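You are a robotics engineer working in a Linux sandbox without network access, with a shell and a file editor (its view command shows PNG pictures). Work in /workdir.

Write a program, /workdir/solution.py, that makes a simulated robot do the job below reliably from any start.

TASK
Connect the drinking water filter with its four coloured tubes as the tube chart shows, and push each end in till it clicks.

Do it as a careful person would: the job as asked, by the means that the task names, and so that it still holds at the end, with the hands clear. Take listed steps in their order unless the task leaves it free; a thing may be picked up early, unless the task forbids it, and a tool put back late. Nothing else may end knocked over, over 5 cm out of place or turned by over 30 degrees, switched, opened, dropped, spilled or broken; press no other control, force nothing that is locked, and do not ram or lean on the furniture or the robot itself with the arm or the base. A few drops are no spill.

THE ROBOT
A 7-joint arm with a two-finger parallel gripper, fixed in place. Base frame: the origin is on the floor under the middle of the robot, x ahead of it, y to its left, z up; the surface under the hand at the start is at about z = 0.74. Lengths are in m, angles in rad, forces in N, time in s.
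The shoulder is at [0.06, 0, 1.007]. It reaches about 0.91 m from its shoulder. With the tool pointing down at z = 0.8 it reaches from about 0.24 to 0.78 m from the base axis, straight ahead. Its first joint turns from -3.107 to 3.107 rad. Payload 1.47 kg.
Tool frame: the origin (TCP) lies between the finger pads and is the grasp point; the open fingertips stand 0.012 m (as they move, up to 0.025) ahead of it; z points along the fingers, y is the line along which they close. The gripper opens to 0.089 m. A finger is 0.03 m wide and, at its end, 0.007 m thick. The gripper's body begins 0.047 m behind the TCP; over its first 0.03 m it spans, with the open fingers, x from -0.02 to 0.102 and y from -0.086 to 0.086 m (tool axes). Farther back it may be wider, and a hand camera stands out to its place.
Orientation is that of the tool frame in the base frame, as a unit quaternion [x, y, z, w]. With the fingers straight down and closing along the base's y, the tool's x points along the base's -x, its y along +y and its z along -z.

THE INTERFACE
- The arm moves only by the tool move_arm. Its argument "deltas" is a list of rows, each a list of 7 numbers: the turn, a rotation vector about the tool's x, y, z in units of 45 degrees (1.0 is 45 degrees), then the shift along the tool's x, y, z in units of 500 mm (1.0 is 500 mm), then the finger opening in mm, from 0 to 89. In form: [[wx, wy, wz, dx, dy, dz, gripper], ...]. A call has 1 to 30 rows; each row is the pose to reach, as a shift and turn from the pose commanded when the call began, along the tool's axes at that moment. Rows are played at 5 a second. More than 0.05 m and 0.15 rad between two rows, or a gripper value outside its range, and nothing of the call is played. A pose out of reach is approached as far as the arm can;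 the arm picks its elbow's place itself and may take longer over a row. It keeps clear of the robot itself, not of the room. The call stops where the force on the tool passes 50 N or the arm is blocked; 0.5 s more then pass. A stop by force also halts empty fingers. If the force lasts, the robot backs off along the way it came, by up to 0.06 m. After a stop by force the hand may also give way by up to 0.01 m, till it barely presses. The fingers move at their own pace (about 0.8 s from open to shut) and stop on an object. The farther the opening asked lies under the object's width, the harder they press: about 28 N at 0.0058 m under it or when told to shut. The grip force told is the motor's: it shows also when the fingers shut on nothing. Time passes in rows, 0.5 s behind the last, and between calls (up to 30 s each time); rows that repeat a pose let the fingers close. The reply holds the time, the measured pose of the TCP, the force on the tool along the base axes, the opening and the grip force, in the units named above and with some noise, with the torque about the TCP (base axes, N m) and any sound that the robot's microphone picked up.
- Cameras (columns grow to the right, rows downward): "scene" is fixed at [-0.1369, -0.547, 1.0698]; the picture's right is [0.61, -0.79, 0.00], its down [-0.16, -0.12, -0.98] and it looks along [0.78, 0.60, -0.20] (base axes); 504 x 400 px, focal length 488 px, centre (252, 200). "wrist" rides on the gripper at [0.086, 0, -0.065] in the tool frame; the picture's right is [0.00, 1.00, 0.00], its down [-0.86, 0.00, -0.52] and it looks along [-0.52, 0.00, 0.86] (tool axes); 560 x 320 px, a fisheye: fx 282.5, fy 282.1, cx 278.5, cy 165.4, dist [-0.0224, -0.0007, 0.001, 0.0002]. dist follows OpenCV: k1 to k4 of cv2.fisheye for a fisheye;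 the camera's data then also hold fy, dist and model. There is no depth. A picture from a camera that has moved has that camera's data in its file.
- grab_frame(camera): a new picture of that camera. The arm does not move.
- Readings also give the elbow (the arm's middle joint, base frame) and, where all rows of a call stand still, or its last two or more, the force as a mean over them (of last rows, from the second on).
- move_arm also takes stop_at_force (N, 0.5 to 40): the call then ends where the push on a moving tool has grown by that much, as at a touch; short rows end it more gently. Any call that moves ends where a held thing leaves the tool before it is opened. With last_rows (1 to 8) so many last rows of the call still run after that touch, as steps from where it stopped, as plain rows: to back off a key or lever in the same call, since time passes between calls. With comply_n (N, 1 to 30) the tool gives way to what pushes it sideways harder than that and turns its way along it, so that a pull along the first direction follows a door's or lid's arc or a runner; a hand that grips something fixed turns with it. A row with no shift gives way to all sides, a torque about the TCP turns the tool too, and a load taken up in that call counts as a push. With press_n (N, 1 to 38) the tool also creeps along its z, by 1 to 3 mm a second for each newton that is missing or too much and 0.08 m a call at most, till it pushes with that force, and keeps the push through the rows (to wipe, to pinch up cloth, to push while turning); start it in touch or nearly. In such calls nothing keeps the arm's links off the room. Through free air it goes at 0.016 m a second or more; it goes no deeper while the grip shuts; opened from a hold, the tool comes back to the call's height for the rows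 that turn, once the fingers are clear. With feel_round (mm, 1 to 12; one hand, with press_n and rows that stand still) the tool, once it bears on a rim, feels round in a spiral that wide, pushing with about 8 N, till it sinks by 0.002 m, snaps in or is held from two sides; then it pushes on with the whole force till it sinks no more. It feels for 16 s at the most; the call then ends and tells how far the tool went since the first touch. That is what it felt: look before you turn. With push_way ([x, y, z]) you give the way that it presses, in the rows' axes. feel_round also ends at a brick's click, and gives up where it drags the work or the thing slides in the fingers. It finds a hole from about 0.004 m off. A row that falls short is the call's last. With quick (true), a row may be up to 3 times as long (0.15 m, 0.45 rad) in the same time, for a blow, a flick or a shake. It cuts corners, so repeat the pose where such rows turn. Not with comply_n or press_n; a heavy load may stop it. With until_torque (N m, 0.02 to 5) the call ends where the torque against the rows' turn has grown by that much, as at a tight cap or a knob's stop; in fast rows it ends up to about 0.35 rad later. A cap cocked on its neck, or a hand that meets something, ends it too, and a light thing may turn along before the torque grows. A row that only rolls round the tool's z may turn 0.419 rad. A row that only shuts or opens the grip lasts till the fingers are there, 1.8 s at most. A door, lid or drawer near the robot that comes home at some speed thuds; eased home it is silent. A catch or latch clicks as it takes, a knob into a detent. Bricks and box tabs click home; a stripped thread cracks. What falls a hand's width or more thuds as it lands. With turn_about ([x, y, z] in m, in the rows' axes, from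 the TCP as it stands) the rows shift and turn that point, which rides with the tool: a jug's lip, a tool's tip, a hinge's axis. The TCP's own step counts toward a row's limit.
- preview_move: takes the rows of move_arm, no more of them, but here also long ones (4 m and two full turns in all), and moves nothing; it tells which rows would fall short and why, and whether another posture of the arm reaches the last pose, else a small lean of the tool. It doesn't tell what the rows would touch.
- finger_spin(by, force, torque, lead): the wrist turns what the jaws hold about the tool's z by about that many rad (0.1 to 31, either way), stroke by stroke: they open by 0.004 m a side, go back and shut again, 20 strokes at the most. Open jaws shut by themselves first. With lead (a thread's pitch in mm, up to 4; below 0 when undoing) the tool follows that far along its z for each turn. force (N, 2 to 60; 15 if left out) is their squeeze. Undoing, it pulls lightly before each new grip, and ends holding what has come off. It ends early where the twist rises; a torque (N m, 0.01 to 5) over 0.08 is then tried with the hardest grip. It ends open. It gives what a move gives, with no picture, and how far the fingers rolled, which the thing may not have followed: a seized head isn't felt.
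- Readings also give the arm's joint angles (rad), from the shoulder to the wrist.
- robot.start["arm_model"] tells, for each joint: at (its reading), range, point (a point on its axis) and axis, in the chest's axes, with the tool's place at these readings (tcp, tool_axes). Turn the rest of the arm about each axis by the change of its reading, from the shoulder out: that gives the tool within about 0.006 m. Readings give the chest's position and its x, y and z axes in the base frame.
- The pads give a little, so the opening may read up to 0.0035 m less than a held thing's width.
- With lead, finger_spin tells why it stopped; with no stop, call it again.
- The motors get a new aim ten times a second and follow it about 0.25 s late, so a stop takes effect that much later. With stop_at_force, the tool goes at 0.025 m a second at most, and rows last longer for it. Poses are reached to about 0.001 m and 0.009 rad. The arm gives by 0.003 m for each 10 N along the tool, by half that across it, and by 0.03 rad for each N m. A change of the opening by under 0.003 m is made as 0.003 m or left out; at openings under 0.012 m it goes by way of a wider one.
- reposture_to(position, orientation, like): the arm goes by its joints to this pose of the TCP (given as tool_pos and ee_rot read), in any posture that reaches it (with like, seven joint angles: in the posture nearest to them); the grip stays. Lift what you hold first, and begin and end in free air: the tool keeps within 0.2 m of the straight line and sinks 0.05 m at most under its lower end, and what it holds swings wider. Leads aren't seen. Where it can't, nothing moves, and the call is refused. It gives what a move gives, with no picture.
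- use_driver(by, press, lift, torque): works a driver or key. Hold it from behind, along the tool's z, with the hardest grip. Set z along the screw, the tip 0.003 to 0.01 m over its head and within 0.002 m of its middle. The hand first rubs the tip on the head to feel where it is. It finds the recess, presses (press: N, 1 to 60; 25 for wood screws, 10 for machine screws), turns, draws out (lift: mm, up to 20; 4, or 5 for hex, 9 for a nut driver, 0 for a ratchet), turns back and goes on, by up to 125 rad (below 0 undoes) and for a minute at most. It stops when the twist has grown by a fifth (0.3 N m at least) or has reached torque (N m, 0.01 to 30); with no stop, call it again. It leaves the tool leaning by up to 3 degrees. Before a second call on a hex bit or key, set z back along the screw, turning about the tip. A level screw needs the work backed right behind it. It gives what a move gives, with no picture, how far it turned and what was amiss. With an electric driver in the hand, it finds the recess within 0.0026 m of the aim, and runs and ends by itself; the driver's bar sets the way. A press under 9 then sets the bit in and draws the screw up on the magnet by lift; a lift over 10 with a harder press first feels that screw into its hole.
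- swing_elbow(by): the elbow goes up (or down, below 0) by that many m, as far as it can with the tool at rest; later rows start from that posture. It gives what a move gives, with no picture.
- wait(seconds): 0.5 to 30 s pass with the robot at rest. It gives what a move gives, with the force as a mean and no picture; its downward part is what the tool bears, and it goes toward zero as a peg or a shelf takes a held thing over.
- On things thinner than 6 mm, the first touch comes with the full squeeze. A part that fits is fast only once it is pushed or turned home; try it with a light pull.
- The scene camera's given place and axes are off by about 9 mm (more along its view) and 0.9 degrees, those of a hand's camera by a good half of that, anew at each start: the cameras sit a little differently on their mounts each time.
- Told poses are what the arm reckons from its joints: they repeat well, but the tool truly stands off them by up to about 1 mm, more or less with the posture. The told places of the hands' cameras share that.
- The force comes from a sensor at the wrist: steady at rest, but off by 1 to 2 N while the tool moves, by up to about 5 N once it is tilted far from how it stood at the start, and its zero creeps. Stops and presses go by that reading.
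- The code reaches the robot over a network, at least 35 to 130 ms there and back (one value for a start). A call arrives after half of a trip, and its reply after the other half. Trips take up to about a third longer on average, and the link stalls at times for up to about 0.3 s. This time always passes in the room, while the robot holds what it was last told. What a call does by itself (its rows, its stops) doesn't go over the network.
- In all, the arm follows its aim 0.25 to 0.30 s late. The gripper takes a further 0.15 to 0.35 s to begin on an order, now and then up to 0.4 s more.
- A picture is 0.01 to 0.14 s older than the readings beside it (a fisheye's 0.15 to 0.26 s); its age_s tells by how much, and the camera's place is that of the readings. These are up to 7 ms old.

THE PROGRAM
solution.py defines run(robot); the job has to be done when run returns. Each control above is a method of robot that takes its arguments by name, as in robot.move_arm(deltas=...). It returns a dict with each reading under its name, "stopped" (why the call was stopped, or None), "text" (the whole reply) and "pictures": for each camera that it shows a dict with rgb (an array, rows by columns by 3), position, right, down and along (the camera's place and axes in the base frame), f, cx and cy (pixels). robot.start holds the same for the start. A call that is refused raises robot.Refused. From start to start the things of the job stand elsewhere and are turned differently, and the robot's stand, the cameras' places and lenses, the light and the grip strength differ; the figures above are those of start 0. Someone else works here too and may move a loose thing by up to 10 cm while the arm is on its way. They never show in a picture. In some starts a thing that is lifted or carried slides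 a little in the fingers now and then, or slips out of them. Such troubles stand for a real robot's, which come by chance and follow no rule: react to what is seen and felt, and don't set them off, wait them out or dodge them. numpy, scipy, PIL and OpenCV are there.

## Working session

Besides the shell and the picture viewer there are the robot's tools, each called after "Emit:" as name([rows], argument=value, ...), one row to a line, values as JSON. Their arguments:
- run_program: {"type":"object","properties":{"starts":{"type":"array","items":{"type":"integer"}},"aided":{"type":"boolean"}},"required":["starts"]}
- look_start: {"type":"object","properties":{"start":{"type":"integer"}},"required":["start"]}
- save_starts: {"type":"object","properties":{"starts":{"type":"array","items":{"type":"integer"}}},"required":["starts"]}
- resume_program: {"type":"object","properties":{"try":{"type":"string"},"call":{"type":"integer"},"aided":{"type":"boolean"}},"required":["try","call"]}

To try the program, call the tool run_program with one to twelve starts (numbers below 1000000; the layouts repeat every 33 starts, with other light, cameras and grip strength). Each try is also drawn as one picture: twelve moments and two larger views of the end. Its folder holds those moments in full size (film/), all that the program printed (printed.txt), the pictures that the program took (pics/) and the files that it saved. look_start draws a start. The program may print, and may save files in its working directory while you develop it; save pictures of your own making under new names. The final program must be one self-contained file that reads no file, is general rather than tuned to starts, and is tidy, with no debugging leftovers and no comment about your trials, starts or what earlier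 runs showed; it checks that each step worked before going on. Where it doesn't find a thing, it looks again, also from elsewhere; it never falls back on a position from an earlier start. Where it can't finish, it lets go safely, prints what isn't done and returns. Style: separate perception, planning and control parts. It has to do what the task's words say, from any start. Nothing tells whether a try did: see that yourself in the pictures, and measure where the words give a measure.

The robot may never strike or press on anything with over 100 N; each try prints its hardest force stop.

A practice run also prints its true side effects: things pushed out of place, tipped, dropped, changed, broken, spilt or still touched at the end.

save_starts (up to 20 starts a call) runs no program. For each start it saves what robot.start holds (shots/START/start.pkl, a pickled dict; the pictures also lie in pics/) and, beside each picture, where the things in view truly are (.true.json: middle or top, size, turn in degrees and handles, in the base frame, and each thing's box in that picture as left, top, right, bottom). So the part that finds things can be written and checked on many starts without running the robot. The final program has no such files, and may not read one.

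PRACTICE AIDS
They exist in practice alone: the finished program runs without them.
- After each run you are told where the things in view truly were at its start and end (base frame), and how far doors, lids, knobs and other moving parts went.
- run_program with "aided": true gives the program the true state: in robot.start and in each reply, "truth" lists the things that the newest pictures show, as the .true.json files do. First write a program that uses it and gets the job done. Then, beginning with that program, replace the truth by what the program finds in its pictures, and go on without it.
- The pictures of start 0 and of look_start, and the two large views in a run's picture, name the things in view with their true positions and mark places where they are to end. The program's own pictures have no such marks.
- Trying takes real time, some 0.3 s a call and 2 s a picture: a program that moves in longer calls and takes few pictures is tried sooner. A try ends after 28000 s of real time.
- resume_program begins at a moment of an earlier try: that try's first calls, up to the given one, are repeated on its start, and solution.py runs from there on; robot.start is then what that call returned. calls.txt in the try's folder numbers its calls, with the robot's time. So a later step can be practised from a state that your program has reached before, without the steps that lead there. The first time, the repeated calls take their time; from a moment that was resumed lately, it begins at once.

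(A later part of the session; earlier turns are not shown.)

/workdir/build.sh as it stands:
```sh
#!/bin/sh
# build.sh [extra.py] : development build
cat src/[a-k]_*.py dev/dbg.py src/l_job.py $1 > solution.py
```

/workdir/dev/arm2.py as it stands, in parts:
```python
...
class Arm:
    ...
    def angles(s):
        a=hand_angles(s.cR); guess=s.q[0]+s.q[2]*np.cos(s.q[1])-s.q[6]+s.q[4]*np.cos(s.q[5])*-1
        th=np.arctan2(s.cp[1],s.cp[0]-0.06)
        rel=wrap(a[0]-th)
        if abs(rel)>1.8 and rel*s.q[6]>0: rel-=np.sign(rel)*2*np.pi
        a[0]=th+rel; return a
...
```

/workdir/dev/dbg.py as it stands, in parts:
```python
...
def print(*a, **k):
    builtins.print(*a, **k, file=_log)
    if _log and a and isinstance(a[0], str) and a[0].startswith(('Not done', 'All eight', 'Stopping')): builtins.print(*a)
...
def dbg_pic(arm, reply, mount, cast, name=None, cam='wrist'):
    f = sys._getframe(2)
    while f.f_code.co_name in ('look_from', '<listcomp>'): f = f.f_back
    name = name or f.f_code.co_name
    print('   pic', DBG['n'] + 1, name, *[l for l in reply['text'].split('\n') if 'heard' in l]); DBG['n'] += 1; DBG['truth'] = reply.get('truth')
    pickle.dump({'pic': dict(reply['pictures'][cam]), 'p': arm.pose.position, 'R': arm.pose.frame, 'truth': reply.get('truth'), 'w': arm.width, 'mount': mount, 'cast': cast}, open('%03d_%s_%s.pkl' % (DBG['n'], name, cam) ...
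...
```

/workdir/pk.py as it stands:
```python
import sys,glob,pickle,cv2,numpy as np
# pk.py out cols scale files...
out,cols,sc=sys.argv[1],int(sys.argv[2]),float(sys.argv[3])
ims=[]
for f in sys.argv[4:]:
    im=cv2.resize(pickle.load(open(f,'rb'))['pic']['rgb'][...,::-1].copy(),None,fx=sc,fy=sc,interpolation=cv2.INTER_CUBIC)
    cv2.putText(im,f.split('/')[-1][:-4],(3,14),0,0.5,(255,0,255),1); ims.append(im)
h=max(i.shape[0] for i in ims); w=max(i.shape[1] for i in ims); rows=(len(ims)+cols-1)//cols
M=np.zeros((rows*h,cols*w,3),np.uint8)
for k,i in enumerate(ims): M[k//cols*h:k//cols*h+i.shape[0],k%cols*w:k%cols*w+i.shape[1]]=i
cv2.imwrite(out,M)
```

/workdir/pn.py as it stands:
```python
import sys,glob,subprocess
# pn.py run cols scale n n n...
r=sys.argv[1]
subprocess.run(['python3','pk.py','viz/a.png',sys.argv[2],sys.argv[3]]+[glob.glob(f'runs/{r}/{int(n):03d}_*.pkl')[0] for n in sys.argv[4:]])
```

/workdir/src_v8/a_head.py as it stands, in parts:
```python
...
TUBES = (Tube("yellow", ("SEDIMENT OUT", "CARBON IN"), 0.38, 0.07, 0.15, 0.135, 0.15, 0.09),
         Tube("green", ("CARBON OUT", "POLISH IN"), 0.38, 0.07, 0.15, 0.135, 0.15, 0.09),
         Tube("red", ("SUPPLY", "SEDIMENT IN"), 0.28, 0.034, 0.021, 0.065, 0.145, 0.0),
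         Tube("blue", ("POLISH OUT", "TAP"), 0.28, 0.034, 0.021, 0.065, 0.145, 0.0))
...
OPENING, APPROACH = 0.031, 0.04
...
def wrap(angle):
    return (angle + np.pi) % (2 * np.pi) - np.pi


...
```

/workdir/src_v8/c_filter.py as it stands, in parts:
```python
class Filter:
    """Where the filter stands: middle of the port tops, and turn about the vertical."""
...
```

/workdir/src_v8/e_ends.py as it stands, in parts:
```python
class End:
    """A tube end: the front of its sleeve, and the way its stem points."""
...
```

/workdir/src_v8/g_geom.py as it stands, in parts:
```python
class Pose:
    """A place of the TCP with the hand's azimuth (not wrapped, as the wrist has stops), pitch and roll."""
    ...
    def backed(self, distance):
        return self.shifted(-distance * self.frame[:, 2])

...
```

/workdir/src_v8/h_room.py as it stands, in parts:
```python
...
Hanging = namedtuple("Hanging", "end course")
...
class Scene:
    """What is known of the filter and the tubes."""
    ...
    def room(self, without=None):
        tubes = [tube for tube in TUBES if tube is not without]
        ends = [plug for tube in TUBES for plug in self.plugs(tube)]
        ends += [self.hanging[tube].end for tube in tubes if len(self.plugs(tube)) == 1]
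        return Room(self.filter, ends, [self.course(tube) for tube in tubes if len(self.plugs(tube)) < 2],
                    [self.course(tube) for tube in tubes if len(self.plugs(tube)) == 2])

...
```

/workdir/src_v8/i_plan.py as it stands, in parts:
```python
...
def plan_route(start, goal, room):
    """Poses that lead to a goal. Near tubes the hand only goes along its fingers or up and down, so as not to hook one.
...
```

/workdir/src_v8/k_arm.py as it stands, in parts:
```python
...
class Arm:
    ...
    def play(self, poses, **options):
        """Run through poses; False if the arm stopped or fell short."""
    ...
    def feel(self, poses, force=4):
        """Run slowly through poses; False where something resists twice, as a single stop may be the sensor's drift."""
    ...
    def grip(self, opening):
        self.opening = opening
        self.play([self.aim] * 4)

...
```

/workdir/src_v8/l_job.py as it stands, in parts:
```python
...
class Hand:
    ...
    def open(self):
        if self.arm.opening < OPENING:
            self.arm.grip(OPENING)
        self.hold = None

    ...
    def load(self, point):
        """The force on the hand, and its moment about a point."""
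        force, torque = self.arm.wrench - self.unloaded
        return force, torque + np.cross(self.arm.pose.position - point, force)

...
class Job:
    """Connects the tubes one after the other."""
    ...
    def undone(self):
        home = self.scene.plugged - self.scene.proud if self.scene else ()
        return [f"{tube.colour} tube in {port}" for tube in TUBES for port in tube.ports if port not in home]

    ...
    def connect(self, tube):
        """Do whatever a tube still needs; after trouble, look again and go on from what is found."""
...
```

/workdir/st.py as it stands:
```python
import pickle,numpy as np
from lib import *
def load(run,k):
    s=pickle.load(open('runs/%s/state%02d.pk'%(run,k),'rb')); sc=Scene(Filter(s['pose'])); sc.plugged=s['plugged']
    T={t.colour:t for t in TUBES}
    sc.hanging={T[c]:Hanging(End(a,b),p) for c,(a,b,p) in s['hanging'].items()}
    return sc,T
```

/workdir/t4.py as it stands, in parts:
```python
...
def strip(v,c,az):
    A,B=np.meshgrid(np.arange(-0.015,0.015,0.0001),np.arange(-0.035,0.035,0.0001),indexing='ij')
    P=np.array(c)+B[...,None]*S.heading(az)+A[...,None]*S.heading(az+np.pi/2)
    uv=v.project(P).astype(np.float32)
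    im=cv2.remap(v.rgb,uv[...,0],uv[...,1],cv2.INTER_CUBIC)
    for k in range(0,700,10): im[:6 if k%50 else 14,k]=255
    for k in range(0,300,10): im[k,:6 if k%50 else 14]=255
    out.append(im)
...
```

View /workdir/viz/a.png

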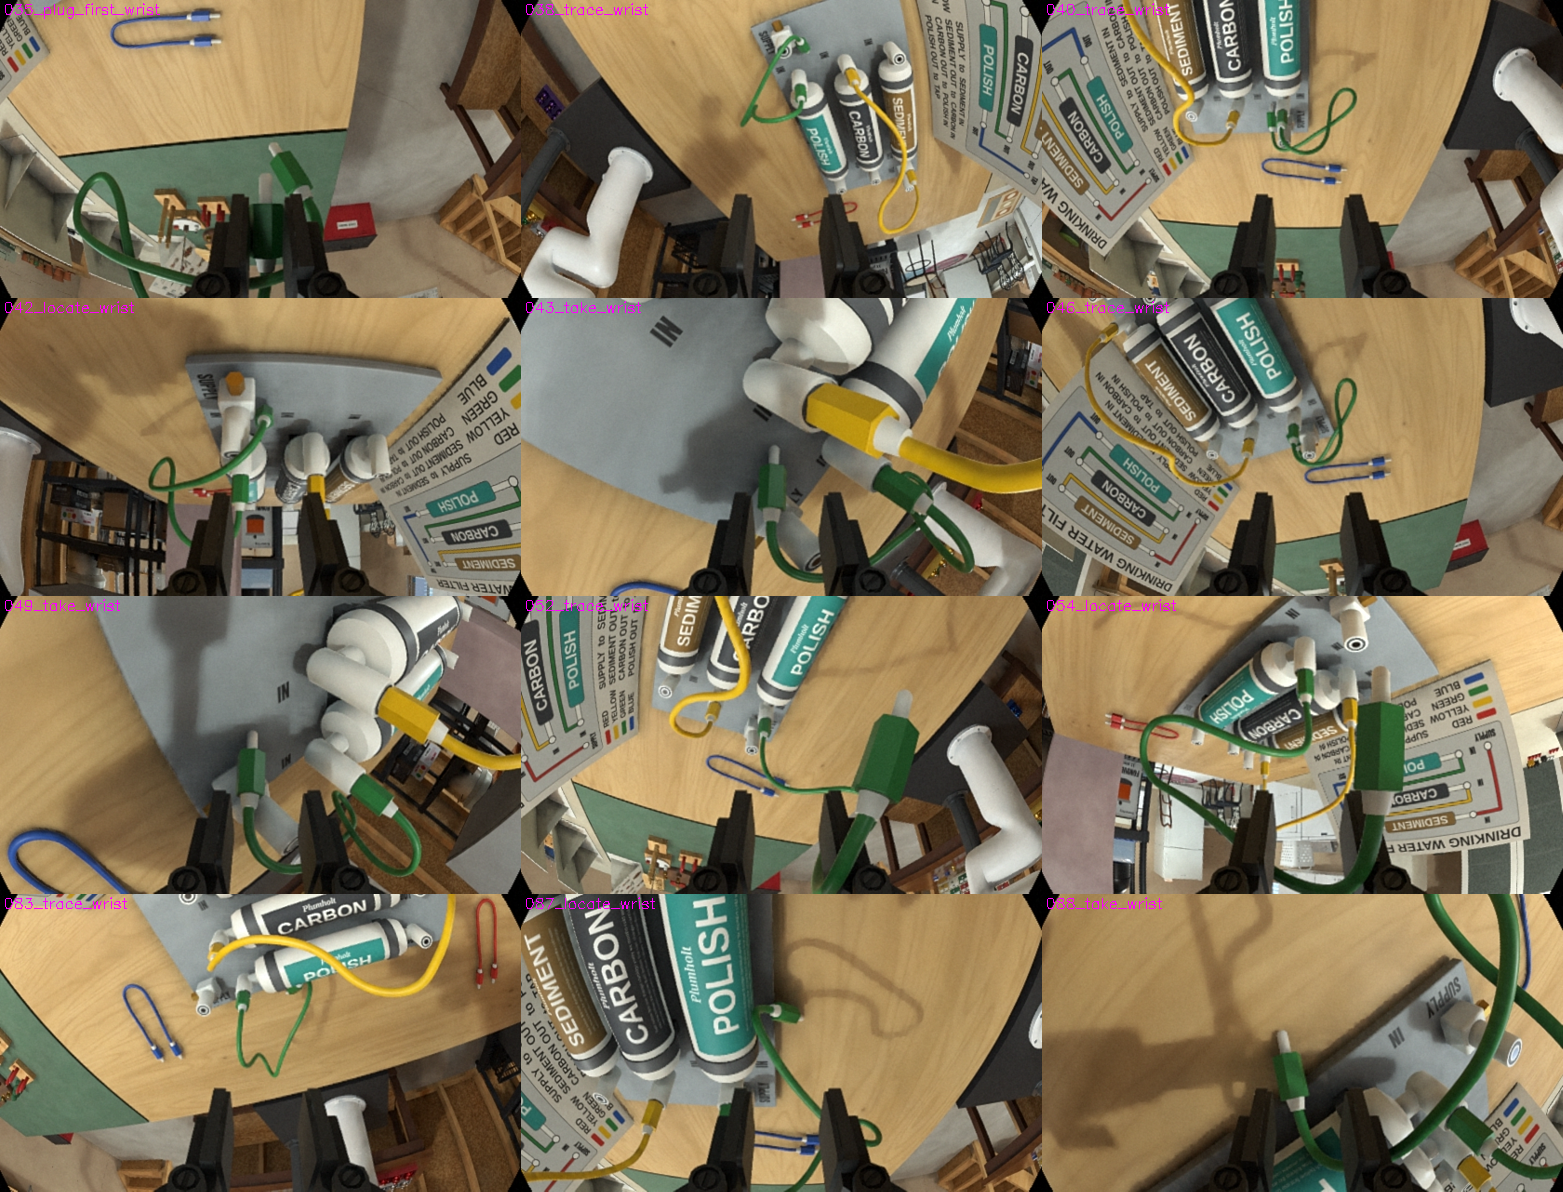

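```bash
cd /workdir && cat > oc.py <<'E'
import glob,re,sys
rows=[]
for f in sorted(glob.glob('runs/0[12]*/log.txt'))+sorted(glob.glob('runs/0[3-9]*/log.txt')):
    run=f.split('/')[1]
    if int(run[:3])<int(sys.argv[1]): continue
    L=[l.rstrip() for l in open(f) if not l.startswith(('   t=','   push','   h ','   pic'))]
    for i,l in enumerate(L):
        m=re.match(r' second ([A-Z ]+) ([\d.]+) ([\d.]+) lean (\d+) (\[.*\]) round (-?\d+) to (-?\d+)(.*)',l)
        if m:
            out=next((x for x in L[i+1:] if 'PLUGGED' in x or 'tube:' in x),'?')
            rows.append((float(m[2])-float(m[3]),float(m[3]),run,m[1],m[4],re.sub(' +',' ',m[5]),m[6],m[7],m[8],out.strip()[:60]))
import numpy as np
ok=lambda r:'PLUGGED' in r[-1]
for lo,hi in((0,2),(2,4),(4,6),(6,9),(9,99)):
    R=[r for r in rows if lo<=r[0]<hi]; print('swing',lo,hi,len(R),sum(map(ok,R)))
for lo,hi in((0,2),(2,4),(4,8),(8,12),(12,99)):
    R=[r for r in rows if lo<=r[1]<hi]; print('grasp',lo,hi,len(R),sum(map(ok,R)))
for r in sorted(rows):
    if r[0]>4.5 or not ok(r): print('%.1f %.1f'%r[:2],*r[2:])
E
python oc.py 17; grep -c " shift " runs/027*/log.txt; grep -c " swivel " runs/027*/log.txt; grep "tube:" runs/027*/log.txt | grep -v "start49\|start33"
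```

```text
swing 0 2 170 147
swing 2 4 51 46
swing 4 6 9 6
swing 6 9 4 3
swing 9 99 12 2
grasp 0 2 182 171
grasp 2 4 31 23
grasp 4 8 13 5
grasp 8 12 13 3
grasp 12 99 7 2
0.1 0.2 023_start28 TAP 32 [-103. -33. -10.] 18 -98  ?
0.8 2.1 020_start16 SEDIMENT OUT 52 [-58. -21. -0.] -96 -158  The yellow tube: the end is not where it was.
0.8 3.1 020_start16 SEDIMENT OUT 25 [ 66. -46. -28.] -97 -112  The yellow tube: the end is not where it was.
0.9 9.6 024_start16 CARBON OUT 39 [-156. 14. 17.] 89 -98  The green tube: the end is not where it was.
1.0 0.2 020_start16 SEDIMENT OUT 32 [ 46. -2. -10.] -125 -158  The yellow tube: the end is not where it was.
1.0 2.3 022_start16 SEDIMENT OUT 52 [ 75. -26. -28.] -118 -120  ?
1.0 2.9 017_start10 SEDIMENT OUT 25 [ 73. -38. -41.] -125 -135  The yellow tube: the end is not where it was.
1.0 3.2 020_start16 CARBON OUT 52 [-156. 2. 8.] 94 -105  The green tube: the end is not where it was.
1.0 5.9 020_start16 CARBON OUT 52 [-153. -1. 16.] 92 -105  The green tube: the end is not where it was.
1.1 0.1 023_start16 SEDIMENT OUT 32 [35. 3. -6.] -133 -165  The yellow tube: the end is not where it was.
1.1 0.4 020_start27 SEDIMENT OUT 32 [100. -26. -10.] -135 -128  The yellow tube: the end is not where it was.
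1.1 1.0 020_start22 SEDIMENT OUT 45 [60. 1. 7.] -131 -158  The yellow tube: the end is not where it was.
1.1 3.8 020_start20 CARBON OUT 52 [-148. 6. -0.] 99 -98  The green tube: something is in the fingers' way.
1.2 0.1 020_start27 SEDIMENT OUT 32 [107. -24. -3.] -154 -158  The yellow tube: the end is not where it was.
1.2 0.8 020_start22 SEDIMENT OUT 45 [76. 6. 0.] -141 -158  The yellow tube: the end is not where it was.
1.2 5.0 023_start20 CARBON OUT 60 [-148. -10. -24.] 99 -98  The green tube: it is caught on the way.
1.3 8.4 022_start28 SEDIMENT OUT 39 [ 79. 27. -10.] -150 -158  ?
1.3 1.6 017_start20 CARBON OUT 45 [-147. -8. 12.] 109 -90  The green tube: the end is not where it was.
1.3 1.6 023_start15 CARBON OUT 25 [-146. -41. -0.] 89 -90  The green tube: the end is not where it was.
1.4 5.4 024_start20 CARBON OUT 68 [-148. -12. -17.] 110 -105  The green tube: it is caught on the way.
1.5 3.5 017_start16 CARBON OUT 52 [-154. -9. -0.] 114 -105  The green tube: it is caught on the way.
1.6 8.3 023_start28 SEDIMENT OUT 60 [76. -8. 16.] -169 -158  The yellow tube: the end is not where it was.
1.6 0.1 020_start6 SEDIMENT OUT 32 [ 99. -34. -1.] -178 -150  The yellow tube: the end is not where it was.
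2.7 8.7 023_start28 SEDIMENT OUT 45 [ 37. 2. -32.] -204 -150  The yellow tube: the end is not where it was.
2.9 8.7 024_start27 CARBON OUT 25 [175. -33. 8.] 66 158  The green tube: the end is not where it was.
3.5 3.0 017_start13 CARBON OUT 25 [179. -43. 4.] 60 150  The green tube: the end is not where it was.
3.8 11.1 027_start61 SEDIMENT OUT 60 [75. 9. -9.] -152 -158  wide 0.0 The yellow tube: the end is not where it was.
3.9 12.2 027_start61 SEDIMENT OUT 45 [86. 11. 0.] -161 -158  wide 0.0 The yellow tube: something is in the fingers' way.
4.4 10.0 024_start20 CARBON OUT 25 [169. -2. -34.] 69 150  The green tube: something is in the fingers' way.
4.6 2.1 020_start22 SEDIMENT IN 32 [120. -31. 14.] -45 90  PLUGGED red SEDIMENT IN 1 0.0
4.6 7.6 024_start20 CARBON OUT 25 [135. -38. -43.] 62 150  The green tube: the end is not where it was.
4.8 0.8 024_start19 SEDIMENT IN 45 [130. -53. 13.] -95 112  PLUGGED red SEDIMENT IN 1 0.0005
4.9 1.4 027_start40 SEDIMENT IN 39 [142. -46. 14.] -95 112  wide 0.0 PLUGGED red SEDIMENT IN 1 0.0005
5.1 0.7 017_start7 SEDIMENT IN 39 [147. -42. 15.] -76 112  PLUGGED red SEDIMENT IN 1 0.001
5.2 0.9 017_start20 CARBON OUT 32 [164. -23. 16.] 81 150  The green tube: it is caught on the way.
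6.0 5.5 023_start28 SUPPLY 52 [133. -54. 17.] 100 112  PLUGGED red SUPPLY 1 0.0
6.2 1.8 020_start10 SEDIMENT IN 45 [145. -52. 14.] -95 120  PLUGGED red SEDIMENT IN 1 0.0005
7.6 4.5 020_start27 SEDIMENT OUT 25 [197. -13. 28.] -107 -75  The yellow tube: the end is not where it was.
8.2 1.7 020_start27 SEDIMENT IN 39 [-124. -50. 6.] 118 -75  PLUGGED red SEDIMENT IN 1 0.001
9.5 13.3 017_start7 CARBON OUT 25 [ 2. -1. 8.] 257 158  The green tube: something is in the fingers' way.
9.6 16.6 017_start20 TAP 25 [-50. -8. -3.] -8 -112  PLUGGED blue TAP 1 0.002
13.1 14.2 017_start20 TAP 25 [-41. -8. -3.] -13 -112  The blue tube: something is in the fingers' way.
24.2 7.0 020_start16 CARBON OUT 39 [-154. 2. -7.] 114 45  The green tube: the end is not where it was.
27.3 8.5 027_start49 CARBON OUT 39 [148. 3. -14.] 50 120  wide 0.0 The green tube: the fingers have not caught it.
27.6 9.3 020_start16 CARBON OUT 39 [-156. 5. 14.] 93 -112  The green tube: it is caught on the way.
29.7 6.2 020_start16 CARBON OUT 45 [-159. 4. 15.] 70 -112  The green tube: something is in the fingers' way.
32.6 15.4 017_start10 SEDIMENT IN 32 [-74. -27. -13.] -55 -90  The red tube: the end is not where it was.
34.2 4.1 024_start20 CARBON OUT 39 [ 60. 5. -31.] 101 120  The green tube: the end is not where it was.
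36.5 17.3 017_start10 SEDIMENT IN 39 [-74. -34. -14.] -58 -90  The red tube: the end is not where it was.
43.4 9.2 017_start10 SEDIMENT IN 32 [-134. -20. 2.] -56 -98  The red tube: the end is not where it was.
69.8 3.3 020_start27 POLISH IN 32 [-90. -7. -14.] 178 180  PLUGGED green POLISH IN 1 0.0015000000000000005
runs/027_start29/log.txt:0
runs/027_start32/log.txt:0
runs/027_start33/log.txt:0
runs/027_start40/log.txt:0
runs/027_start45/log.txt:0
runs/027_start49/log.txt:11
runs/027_start53/log.txt:0
runs/027_start55/log.txt:0
runs/027_start58/log.txt:0
runs/027_start59/log.txt:0
runs/027_start60/log.txt:0
runs/027_start61/log.txt:0
runs/027_start29/log.txt:1
runs/027_start32/log.txt:0
runs/027_start33/log.txt:0
runs/027_start40/log.txt:0
runs/027_start45/log.txt:0
runs/027_start49/log.txt:0
runs/027_start53/log.txt:0
runs/027_start55/log.txt:0
runs/027_start58/log.txt:0
runs/027_start59/log.txt:0
runs/027_start60/log.txt:0
runs/027_start61/log.txt:0
runs/027_start61/log.txt:The yellow tube: the end is not where it was.
runs/027_start61/log.txt:The yellow tube: something is in the fingers' way.
```

```bash
cd /workdir && awk '$2>438 && $2<548' runs/027_start49/calls.txt | tr '\n' ';'; grep STATE runs/027_start49/log.txt | head -8; cat rr.py
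```

```text
193 440.9 s move_arm;194 440.9 s grab_frame;195 452.7 s move_arm;196 454.3 s move_arm;197 454.4 s grab_frame;198 456.8 s move_arm;199 458.8 s move_arm;200 459.9 s move_arm;201 472.3 s move_arm;202 474.5 s move_arm;203 476.3 s move_arm;204 480.7 s move_arm;205 483.4 s move_arm;206 483.4 s grab_frame;207 487.3 s move_arm;208 487.4 s grab_frame;209 490.4 s move_arm;210 490.5 s grab_frame;211 499.4 s move_arm;212 499.4 s grab_frame;213 503.1 s move_arm;214 503.2 s grab_frame;215 515.5 s move_arm;216 517.0 s move_arm;217 517.1 s grab_frame;218 519.6 s move_arm;219 521.6 s move_arm;220 522.6 s move_arm;221 535.5 s move_arm;222 537.7 s move_arm;223 539.5 s move_arm;224 543.9 s move_arm;225 547.0 s move_arm;226 547.1 s grab_frame; STATE 1 call None
 STATE 2 call None
 STATE 3 call None
 STATE 4 call None
 STATE 5 call None
 STATE 6 call None
 STATE 7 call None
 STATE 8 call None
from st import *
import time,sys,hv
ims=[]
for a in sys.argv[1:]:
    run,k,c=a.split(','); k=int(k)
    sc,T=load(run,k); t=[t for t in TUBES if t.colour[0]==c][0]; h=sc.hanging[t]; room=sc.room(without=t); (plug,)=sc.plugs(t)
    first,port=sorted(t.ports,key=lambda p:p not in sc.plugged); t0=time.time()
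    sw=plan_second(h,plug,sc.filter.port(port),room); t1=time.time()
    later=functools.partial(FirstPlanner(t,room).second_cost,first)
    print(a,sc.filter.to_local(h.end.middle).round(3),'swing',sw and (round(sw.cost,1),round(sw.grasp.cost,1),sw.wide,round(np.degrees(sw.around))),sw and [round(swing_cost(sw._replace(wide=w),plug,sc.filter.port(port),room),1) for w in (.19,.16,0)],end=' ')
    m=plan_shift(h,plug,later,room,[]); g=m and m[0]
    if g and g.end is not h.end: ims.append(hv.panel('runs/%s/state%02d.pk'%(run,k),t.colour,g.pose,a))
if ims: hv.sheet(ims)
```

```bash
cd /workdir && cat st.py; ls dev; python lg.py 027_start49 400 445 | grep -n "STATE\|pic\|cost" | head -20; grep -n "STATE" runs/027_start49/log.txt | head -9; grep -n "cost" runs/027_start49/log.txt | head -3
```

```text
import pickle,numpy as np
from lib import *
def load(run,k):
    s=pickle.load(open('runs/%s/state%02d.pk'%(run,k),'rb')); sc=Scene(Filter(s['pose'])); sc.plugged=s['plugged']
    T={t.colour:t for t in TUBES}
    sc.hanging={T[c]:Hanging(End(a,b),p) for c,(a,b,p) in s['hanging'].items()}
    return sc,T
arm2.py
base.py
cam.py
common.py
dbg.py
e1.py
e10.py
e11.py
e12.py
e2.py
e3.py
e4.py
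e5.py
e6.py
e7.py
e8.py
e9.py
27: pic 37 confirm
31: STATE 7 call None
33: pic 38 trace
35: pic 39 trace
41: pic 40 trace
44: pic 41 locate
46: pic 42 locate
49: cost ((11.6), (1.6))
50: STATE 8 call None
15: STATE 1 call None
98: STATE 2 call None
117: STATE 3 call None
200: STATE 4 call None
220: STATE 5 call None
240: STATE 6 call None
357: STATE 7 call None
376: STATE 8 call None
404: STATE 9 call None
116: cost (np.float64(3.5), np.float64(2.4))
375: cost (np.float64(11.6), np.float64(1.6))
403: cost (np.float64(12.9), np.float64(2.6))
```

```bash
cd /workdir && cat > mkres.py <<'E'
# mkres.py RUN STATE AZ_DEG body.py : a build that goes on from a saved state; body defines go(job, T)
import sys,base64,pickle,subprocess,numpy as np
run,k,az,body=sys.argv[1:5]
s=pickle.load(open('runs/%s/state%02d.pk'%(run,int(k)),'rb'))
def plain(x):
    if isinstance(x,dict): return {a:plain(b) for a,b in x.items()}
    if isinstance(x,(set,list,tuple)): return [plain(a) for a in x]
    return np.round(x,5).tolist() if isinstance(x,(np.ndarray,np.floating)) else x
open('dev/res.py','w').write('''
SAVED = %r
def run(robot):
    job = Job(robot); arm = job.arm; s = SAVED; T = {t.colour: t for t in TUBES}
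    arm.pose.angles[0] = arm.aim.angles[0] = np.radians(%s) + wrap(arm.pose.angles[0] - np.radians(%s))
    if arm.opening: arm.opening = OPENING
    job.eyes.mount, job.eyes.cast = np.array(s['mount']), np.array(s['cast'])
    job.scene = sc = Scene(Filter(s['pose'])); sc.plugged = set(s['plugged'])
    sc.places = {T[c]: list(np.array(p)) for c, p in s['places'].items()}
    sc.hanging = {T[c]: Hanging(End(a, b), np.array(p)) for c, (a, b, p) in s['hanging'].items()}
    def snap(tag):
        for cam in ('scene', 'wrist'): dbg_pic(arm, robot.grab_frame(camera=cam), job.eyes.mount, job.eyes.cast, tag, cam)
    job.snap = snap
    try: go(job, T)
    except Cap: pass
    builtins.print('undone', job.undone())
'''%(plain(s),az,az)+open(body).read())
subprocess.run(['sh','build.sh','dev/res.py'])
E
cat > dev/b1.py <<'E'
def go(job, T):
    global good_enough
    good_enough = lambda *a: True
    carry = job.hand.carry
    def filmed(poses, careful=False):
        if len(poses) < 15: return carry(poses, careful)
        for part in np.array_split(np.arange(len(poses)), 5):
            carry([poses[i] for i in part], careful); job.snap('swing')
    job.hand.carry = filmed
    job.connect(T['green']); job.snap('end')
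E
python mkres.py 027_start49 8 90 dev/b1.py
```

```text
(no output)
```

Emit:
resume_program(try="027_start49", call=194, aided=true)

```text
start 49: the program ran to its end; ended at 560 s after 60 calls; force stops 0; side effects: none; picture: runs/032_start49/film.png
truly, at the start (base frame, m): red tube middle [0.472, -0.364, 0.744]; red tube end middle [0.372, -0.35, 0.747], turned -86.0 degrees; red tube end middle [0.376, -0.394, 0.747], turned -86.0 degrees; yellow tube middle [0.479, 0.173, 0.744]; yellow tube end middle [0.372, 0.15, 0.747], turned -95.0 degrees; yellow tube end middle [0.368, 0.106, 0.747], turned -95.0 degrees; green tube middle [0.468, -0.238, 0.751]; green tube end middle [0.4, -0.175, 0.747], turned -64.0 degrees; green tube end middle [0.419, -0.214, 0.747], turned -63.0 degrees; blue tube middle [0.514, 0.276, 0.744]; blue tube end middle [0.421, 0.314, 0.747], turned -99.0 degrees; blue tube end middle [0.414, 0.27, 0.747], turned -99.0 degrees
truly, at the end (base frame, m): red tube middle [0.472, -0.364, 0.744]; red tube end middle [0.372, -0.35, 0.747], turned -86.0 degrees; red tube end middle [0.376, -0.394, 0.747], turned -86.0 degrees; yellow tube middle [0.617, -0.058, 0.92]; yellow tube end middle [0.665, -0.177, 0.822], turned 82.0 degrees; yellow tube end middle [0.593, 0.072, 0.822], turned -113.0 degrees; green tube middle [0.564, -0.035, 0.857]; green tube end middle [0.594, -0.177, 0.822], turned 20.0 degrees; green tube end middle [0.521, 0.072, 0.822], turned -161.0 degrees; blue tube middle [0.514, 0.276, 0.744]; blue tube end middle [0.421, 0.314, 0.747], turned -99.0 degrees; blue tube end middle [0.414, 0.27, 0.747], turned -99.0 degrees; drinking water filter middle [0.593, -0.052, 0.778],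 turned -90.0 degrees; tube chart middle [0.836, 0.041, 0.873], turned -88.0 degrees
undone ['red tube in SUPPLY', 'red tube in SEDIMENT IN', 'blue tube in POLISH OUT', 'blue tube in TAP']
```

```bash
cd /workdir && python lg.py 032_start49 0 2000 n | cut -c1-170; ls runs/032_start49/*.pkl | sed 's/.*\///' | tr '\n' ' '; python pk.py viz/a.png 3 1.0 runs/032_start49/*swing_scene.pkl runs/032_start49/*end_scene.pkl
```

```text
 450 p3 traced 3 908
 462 p5 END found3 green m0.78 [0.5444 0.1048 0.766] e [1. -1.4 -0.2] tilt 46
 462 p5 retraced 733
 462 p5 cost ((11.8), (1.8))
 462 p5 second CARBON OUT 11.8 1.8 lean 32 [-43. 1. -33.] round 223 to 142 wide 0.19
 534 p17 touch [0. 0.] 0.4
 538 p17 touch [2. 0.] 3.0
 560 p18 PLUGGED green CARBON OUT 1 0.001
001_trace_wrist.pkl 002_trace_wrist.pkl 003_trace_wrist.pkl 004_locate_wrist.pkl 005_locate_wrist.pkl 006_take_wrist.pkl 007_swing_scene.pkl 008_swing_wrist.pkl 009_swing_scene.pkl 010_swing_wrist.pkl 011_swing_scene.pkl 012_swing_wrist.pkl 013_swing_scene.pkl 014_swing_wrist.pkl 015_swing_scene.pkl 016_swing_wrist.pkl 017_aim_at_wrist.pkl 018_confirm_wrist.pkl 019_end_scene.pkl 020_end_wrist.pkl 
```

View /workdir/viz/a.png

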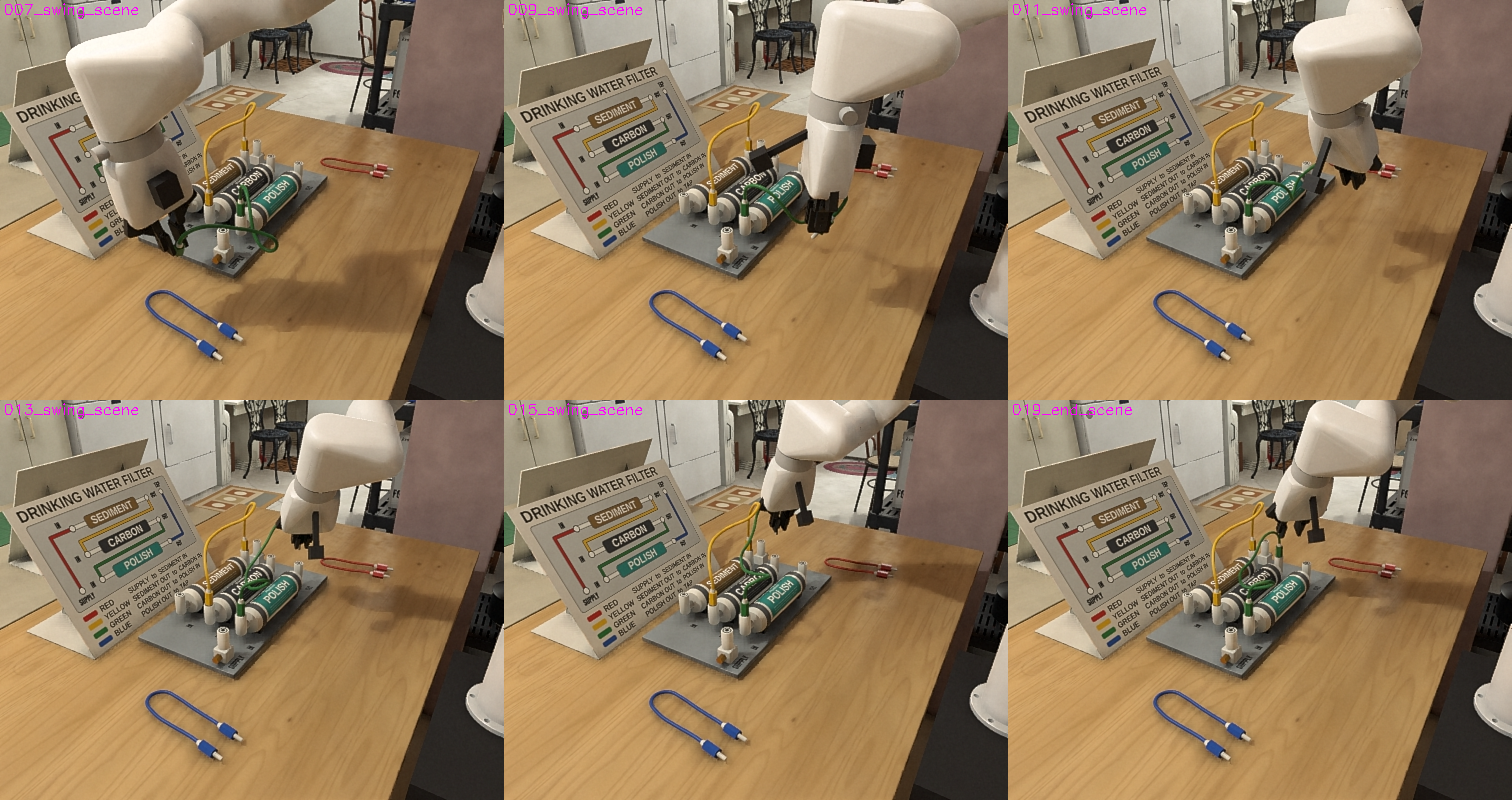

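```bash
cd /workdir && cat > dev/b1.py <<'E'
def go(job, T):
    arm = job.arm
    job.snap('a')
    arm.grip(OPENING); job.snap('b')
    arm.feel([arm.aim.backed(0.045)] * 2); job.snap('c')
    arm.feel([arm.aim.backed(0.045)] * 2); job.snap('d')
    goal = Pose([0.5034, 0.1625, 1.0561], np.radians([90, -14, 0]))
    path = plan_route(arm.aim, goal, job.scene.room(without=T['green']))
    arm.play(path[:len(path) // 2]); job.snap('e')
    arm.play(path[len(path) // 2:]); job.snap('f')
E
python mkres.py 027_start49 9 74 dev/b1.py
```

```text
(no output)
```

Emit:
resume_program(try="027_start49", call=222, aided=true)

```text
start 49: the program ran to its end; ended at 549 s after 17 calls; force stops 0; side effects: purifier green tube is still touched; picture: runs/033_start49/film.png
truly, at the start (base frame, m): red tube middle [0.472, -0.364, 0.744]; red tube end middle [0.372, -0.35, 0.747], turned -86.0 degrees; red tube end middle [0.376, -0.394, 0.747], turned -86.0 degrees; yellow tube middle [0.479, 0.173, 0.744]; yellow tube end middle [0.372, 0.15, 0.747], turned -95.0 degrees; yellow tube end middle [0.368, 0.106, 0.747], turned -95.0 degrees; green tube middle [0.468, -0.238, 0.751]; green tube end middle [0.4, -0.175, 0.747], turned -64.0 degrees; green tube end middle [0.419, -0.214, 0.747], turned -63.0 degrees; blue tube middle [0.514, 0.276, 0.744]; blue tube end middle [0.421, 0.314, 0.747], turned -99.0 degrees; blue tube end middle [0.414, 0.27, 0.747], turned -99.0 degrees
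truly, at the end (base frame, m): red tube middle [0.472, -0.364, 0.744]; red tube end middle [0.372, -0.35, 0.747], turned -86.0 degrees; red tube end middle [0.376, -0.394, 0.747], turned -86.0 degrees; yellow tube middle [0.617, -0.058, 0.92]; yellow tube end middle [0.665, -0.177, 0.822], turned 82.0 degrees; yellow tube end middle [0.593, 0.072, 0.822], turned -112.0 degrees; green tube middle [0.472, 0.117, 0.97]; green tube end middle [0.54, 0.205, 1.034], turned -128.0 degrees; green tube end middle [0.521, 0.073, 0.822], turned -168.0 degrees; blue tube middle [0.514, 0.276, 0.744]; blue tube end middle [0.421, 0.314, 0.747], turned -99.0 degrees; blue tube end middle [0.414, 0.27, 0.747], turned -99.0 degrees; drinking water filter middle [0.593, -0.052, 0.778], turned -90.0 degrees; tube chart middle [0.836, 0.041, 0.873], turned -88.0 degrees
undone ['green tube in CARBON OUT', 'red tube in SUPPLY', 'red tube in SEDIMENT IN', 'blue tube in POLISH OUT', 'blue tube in TAP']
```

```bash
cd /workdir && python - <<'E'
import glob,pickle,cv2,numpy as np
r=sorted(glob.glob('runs/0*_start49'))[-1]
S=[pickle.load(open(f,'rb'))['pic']['rgb'][...,::-1] for f in sorted(glob.glob(r+'/*_scene.pkl'))]
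W=[pickle.load(open(f,'rb'))['pic']['rgb'][...,::-1] for f in sorted(glob.glob(r+'/*_wrist.pkl'))]
ims=[np.vstack([cv2.resize(s[(60 if k<4 else 0):(60 if k<4 else 0)+260,150:450],None,fx=5/3,fy=5/3,interpolation=cv2.INTER_CUBIC),cv2.resize(w,(500,286))]) for k,(s,w) in enumerate(zip(S,W))]
cv2.imwrite('viz/a.png',np.vstack([np.hstack(ims[:3]),np.hstack(ims[3:])]))
E
```

```text
(no output)
```

View /workdir/viz/a.png

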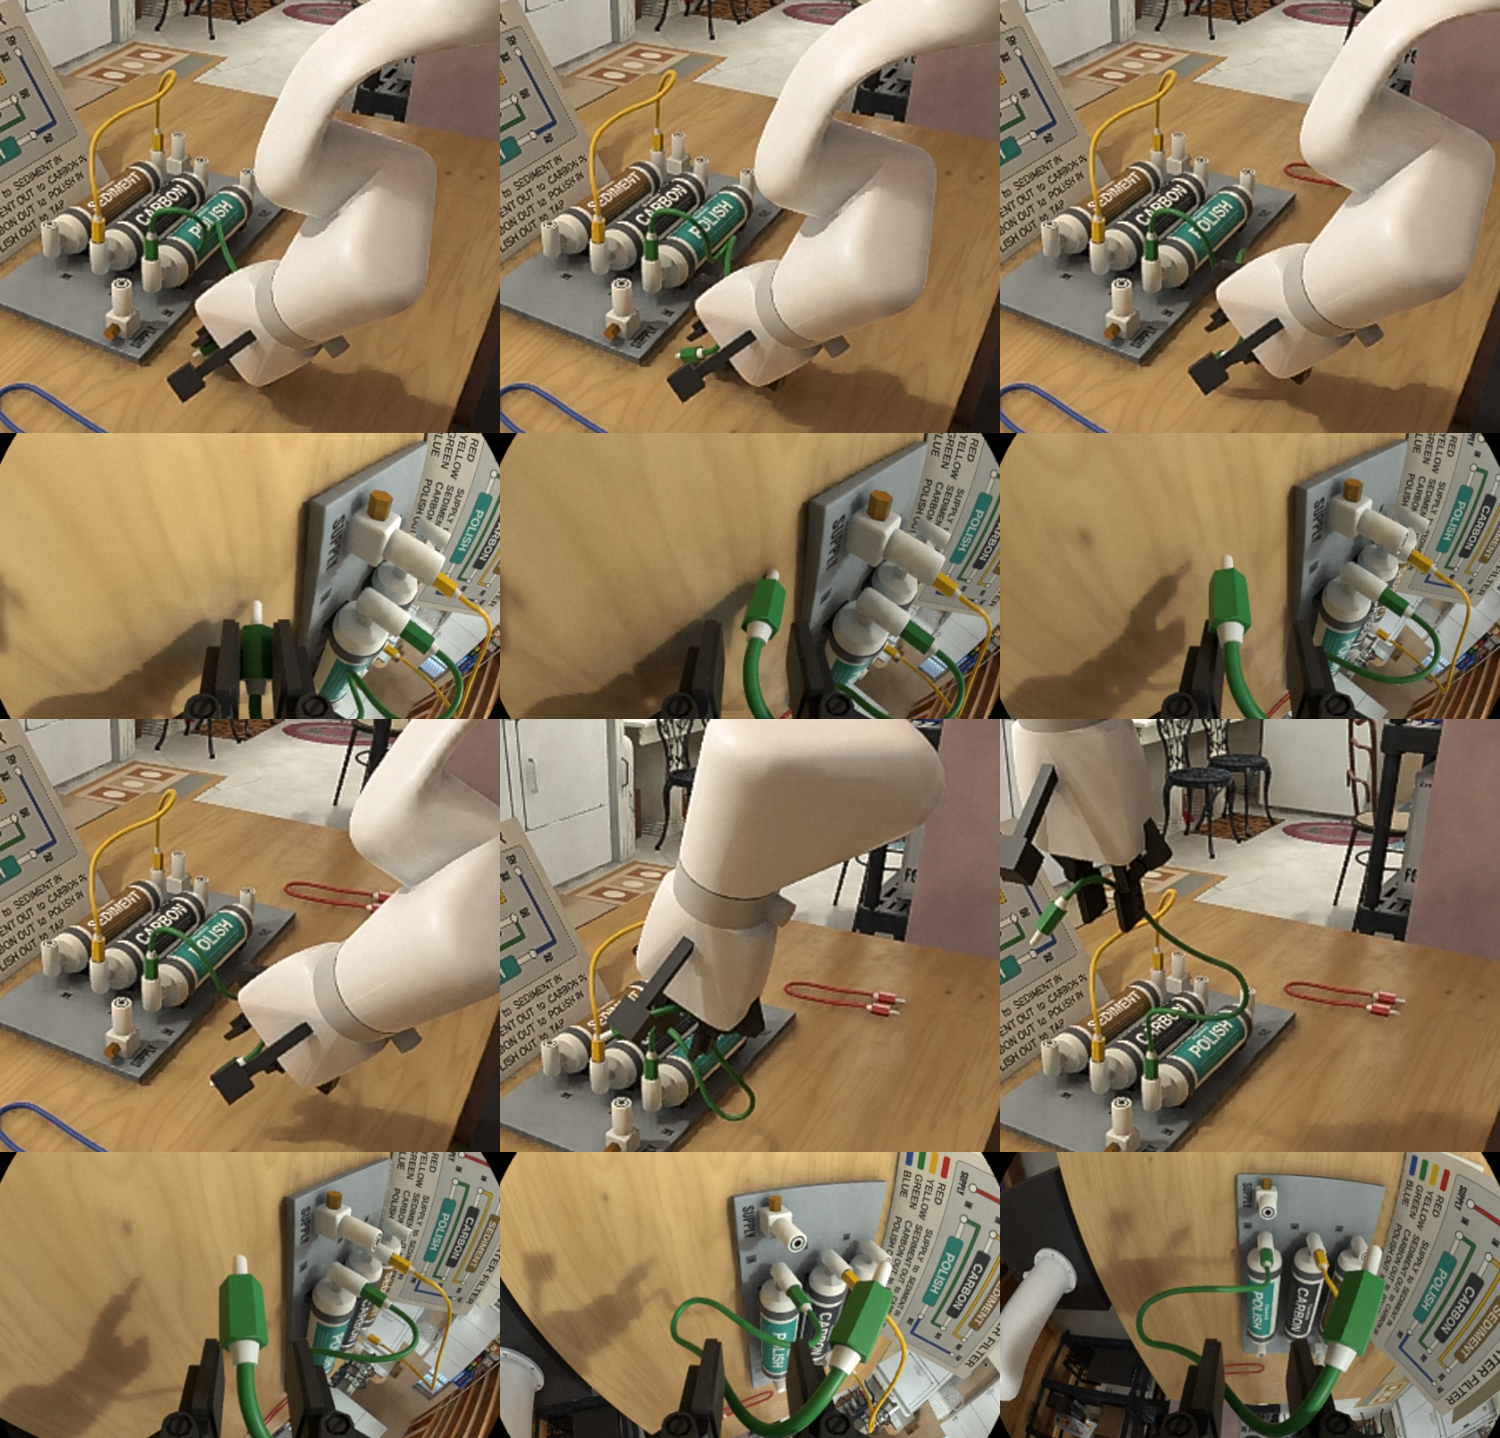

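```bash
cd /workdir && cat > dev/b1.py <<'E'
def go(job, T):
    arm = job.arm
    arm.grip(OPENING)
    arm.feel([arm.aim.backed(0.09)] * 2)
    goal = Pose([0.5034, 0.1625, 1.0561], np.radians([90, -14, 0]))
    arm.play(plan_route(arm.aim, goal, job.scene.room(without=T['green']))); job.snap('a')
    arm.grip(0.08); job.snap('b')
    start = arm.aim
    for roll in (0.6, -0.6):
        arm.go(Pose(start.position, start.angles + [0, 0, roll]), rest=2); job.snap('c')
    arm.go(start); job.snap('e')
    arm.grip(OPENING); job.snap('f')
E
python mkres.py 027_start49 9 74 dev/b1.py; cat > sw6.py <<'E'
import glob,pickle,cv2,numpy as np,sys
r=sorted(glob.glob('runs/0*'))[-1]
S=[pickle.load(open(f,'rb'))['pic']['rgb'][...,::-1] for f in sorted(glob.glob(r+'/*_scene.pkl'))]
ims=[cv2.resize(s[0:280,120:440],None,fx=1.3,fy=1.3,interpolation=cv2.INTER_CUBIC) for s in S]
cv2.imwrite('viz/a.png',np.vstack([np.hstack(ims[:3]),np.hstack(ims[3:6])]))
E
```

```text
(no output)
```

Emit:
resume_program(try="027_start49", call=222, aided=true)

```text
start 49: the program ran to its end; ended at 559 s after 20 calls; force stops 0; side effects: none; picture: runs/034_start49/film.png
truly, at the start (base frame, m): red tube middle [0.472, -0.364, 0.744]; red tube end middle [0.372, -0.35, 0.747], turned -86.0 degrees; red tube end middle [0.376, -0.394, 0.747], turned -86.0 degrees; yellow tube middle [0.479, 0.173, 0.744]; yellow tube end middle [0.372, 0.15, 0.747], turned -95.0 degrees; yellow tube end middle [0.368, 0.106, 0.747], turned -95.0 degrees; green tube middle [0.468, -0.238, 0.751]; green tube end middle [0.4, -0.175, 0.747], turned -64.0 degrees; green tube end middle [0.419, -0.214, 0.747], turned -63.0 degrees; blue tube middle [0.514, 0.276, 0.744]; blue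 tube end middle [0.421, 0.314, 0.747], turned -99.0 degrees; blue tube end middle [0.414, 0.27, 0.747], turned -99.0 degrees
truly, at the end (base frame, m): red tube middle [0.472, -0.364, 0.744]; red tube end middle [0.372, -0.35, 0.747], turned -86.0 degrees; red tube end middle [0.376, -0.394, 0.747], turned -86.0 degrees; yellow tube middle [0.617, -0.058, 0.92]; yellow tube end middle [0.665, -0.177, 0.822], turned 82.0 degrees; yellow tube end middle [0.593, 0.072, 0.822], turned -112.0 degrees; green tube middle [0.474, 0.08, 0.832]; green tube end middle [0.535, 0.07, 0.764], turned -175.0 degrees; green tube end middle [0.521, 0.073, 0.822], turned -168.0 degrees; blue tube middle [0.514, 0.276, 0.744]; blue tube end middle [0.421, 0.314, 0.747], turned -99.0 degrees; blue tube end middle [0.414, 0.27, 0.747], turned -99.0 degrees; drinking water filter middle [0.593, -0.052, 0.778], turned -90.0 degrees; tube chart middle [0.836, 0.041, 0.873], turned -88.0 degrees
undone ['green tube in CARBON OUT', 'red tube in SUPPLY', 'red tube in SEDIMENT IN', 'blue tube in POLISH OUT', 'blue tube in TAP']
```

```bash
cd /workdir && python sw6.py
```

```text
(no output)
```

View /workdir/viz/a.png

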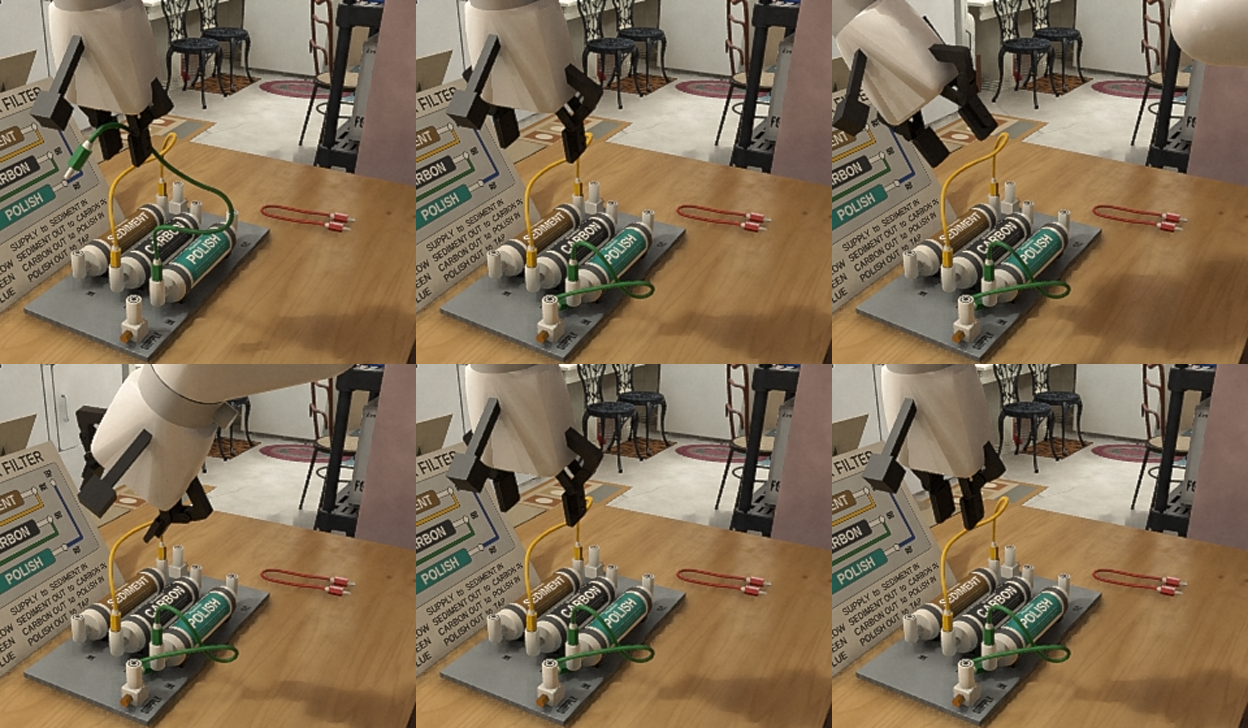

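```bash
cd /workdir && python lg.py 027_start49 214 232 | cut -c1-210; python lg.py 027_start61 0 2000 n | grep -B3 -A3 "tube:" | cut -c1-160;  python pn.py 027_start49 2 1.2 22 23
```

```text
 t=215.0 [0.4296 -0.1277 0.8336] [-105 33 0] err [0.2 -0.1 0.5] F [-0.1, -0.3, -0.1] w 0.0307 q [-0.1 0.1 0. 2.4 -0.7 0.9 2.3] el 1.29
 pic 22 locate
 END found2 green m0.89 [0.396 -0.1772 0.7473] az+90 -65 tilt 90.1 err [0.9 0. 0.3] true yaw -64.0 tilt 90
 END found2 green m0.89 [0.4152 -0.2165 0.7458] az+90 -64 tilt 86.3 err [1. -0.2 -0.9] true yaw -63.0 tilt 90
 plan 5.5 3.1 lean 53 [-155. 37. -0.] -1
 t=221.7 [0.4172 -0.1674 0.8102] [-156 37 0] err [0. 0.1 0.2] F [0.0, -0.1, 0.2] w 0.0307 q [-0.1 0.4 -0.1 2. -0.4 1.3 2.7] el 1.26
 pic 23 take
 END take green m0.91 [0.3958 -0.1775 0.7475] az+90 -65 tilt 90.0 err [0.8 -0.3 0.5] true yaw -64.0 tilt 90
 t=224.4 [0.4172 -0.1673 0.7725] [-156 37 0] err [0.1 0.6 2.4] F [-0.4, 0.0, 0.3] w 0.0307 q [-0.1 0.5 -0.1 2.1 -0.4 1.2 2.7] el 1.25 stopped in row 5: TOUCH
 t=225.5 [0.4174 -0.1672 0.7721] [-156 37 0] err [0.3 0.7 2.] F [0.0, -0.3, 0.1] w 0.0307 q [-0.1 0.5 -0.1 2.1 -0.4 1.2 2.7] el 1.25 stopped in row 2: TOUCH
The green tube: something is in the fingers' way.
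 t=229.9 [0.4662 -0.145 0.8442] [-156 37 0] err [-0.1 0.1 -0.1] F [-0.3, 0.1, -0.1] w 0.0307 q [-0.1 0.4 -0.1 1.8 -0.3 1.4 2.7] el 1.25
 155 p19 cost ((14.9), (11.1))
 155 p19 second SEDIMENT OUT 14.9 11.1 lean 60 [75. 9. -9.] round -152 to -158 wide 0.0
 155 p19 entry [0.062 -0.019 0.]
 173 p20The yellow tube: the end is not where it was.
 199 p24 traced 3 1154
 214 p26 END found4 yellow m0.76 [0.6063 0.2855 0.7498] e [0. 0. -0.2] tilt 57
 214 p26 retraced 731
 214 p26 cost ((16.1), (12.2))
 214 p26 second SEDIMENT OUT 16.1 12.2 lean 45 [86. 11. 0.] round -161 to -158 wide 0.0
 214 p26 entry [0.065 -0.004 0.]
 234 p27The yellow tube: something is in the fingers' way.
 258 p31 traced 3 1619
 280 p33 END found3 yellow m0.74 [0.6153 0.2805 0.7508] e [-0.8 0.1 -0.] tilt 54
 296 p35 END found4 yellow m0.76 [0.6164 0.2806 0.7509] e [0.3 0.2 0.1] tilt 54
```

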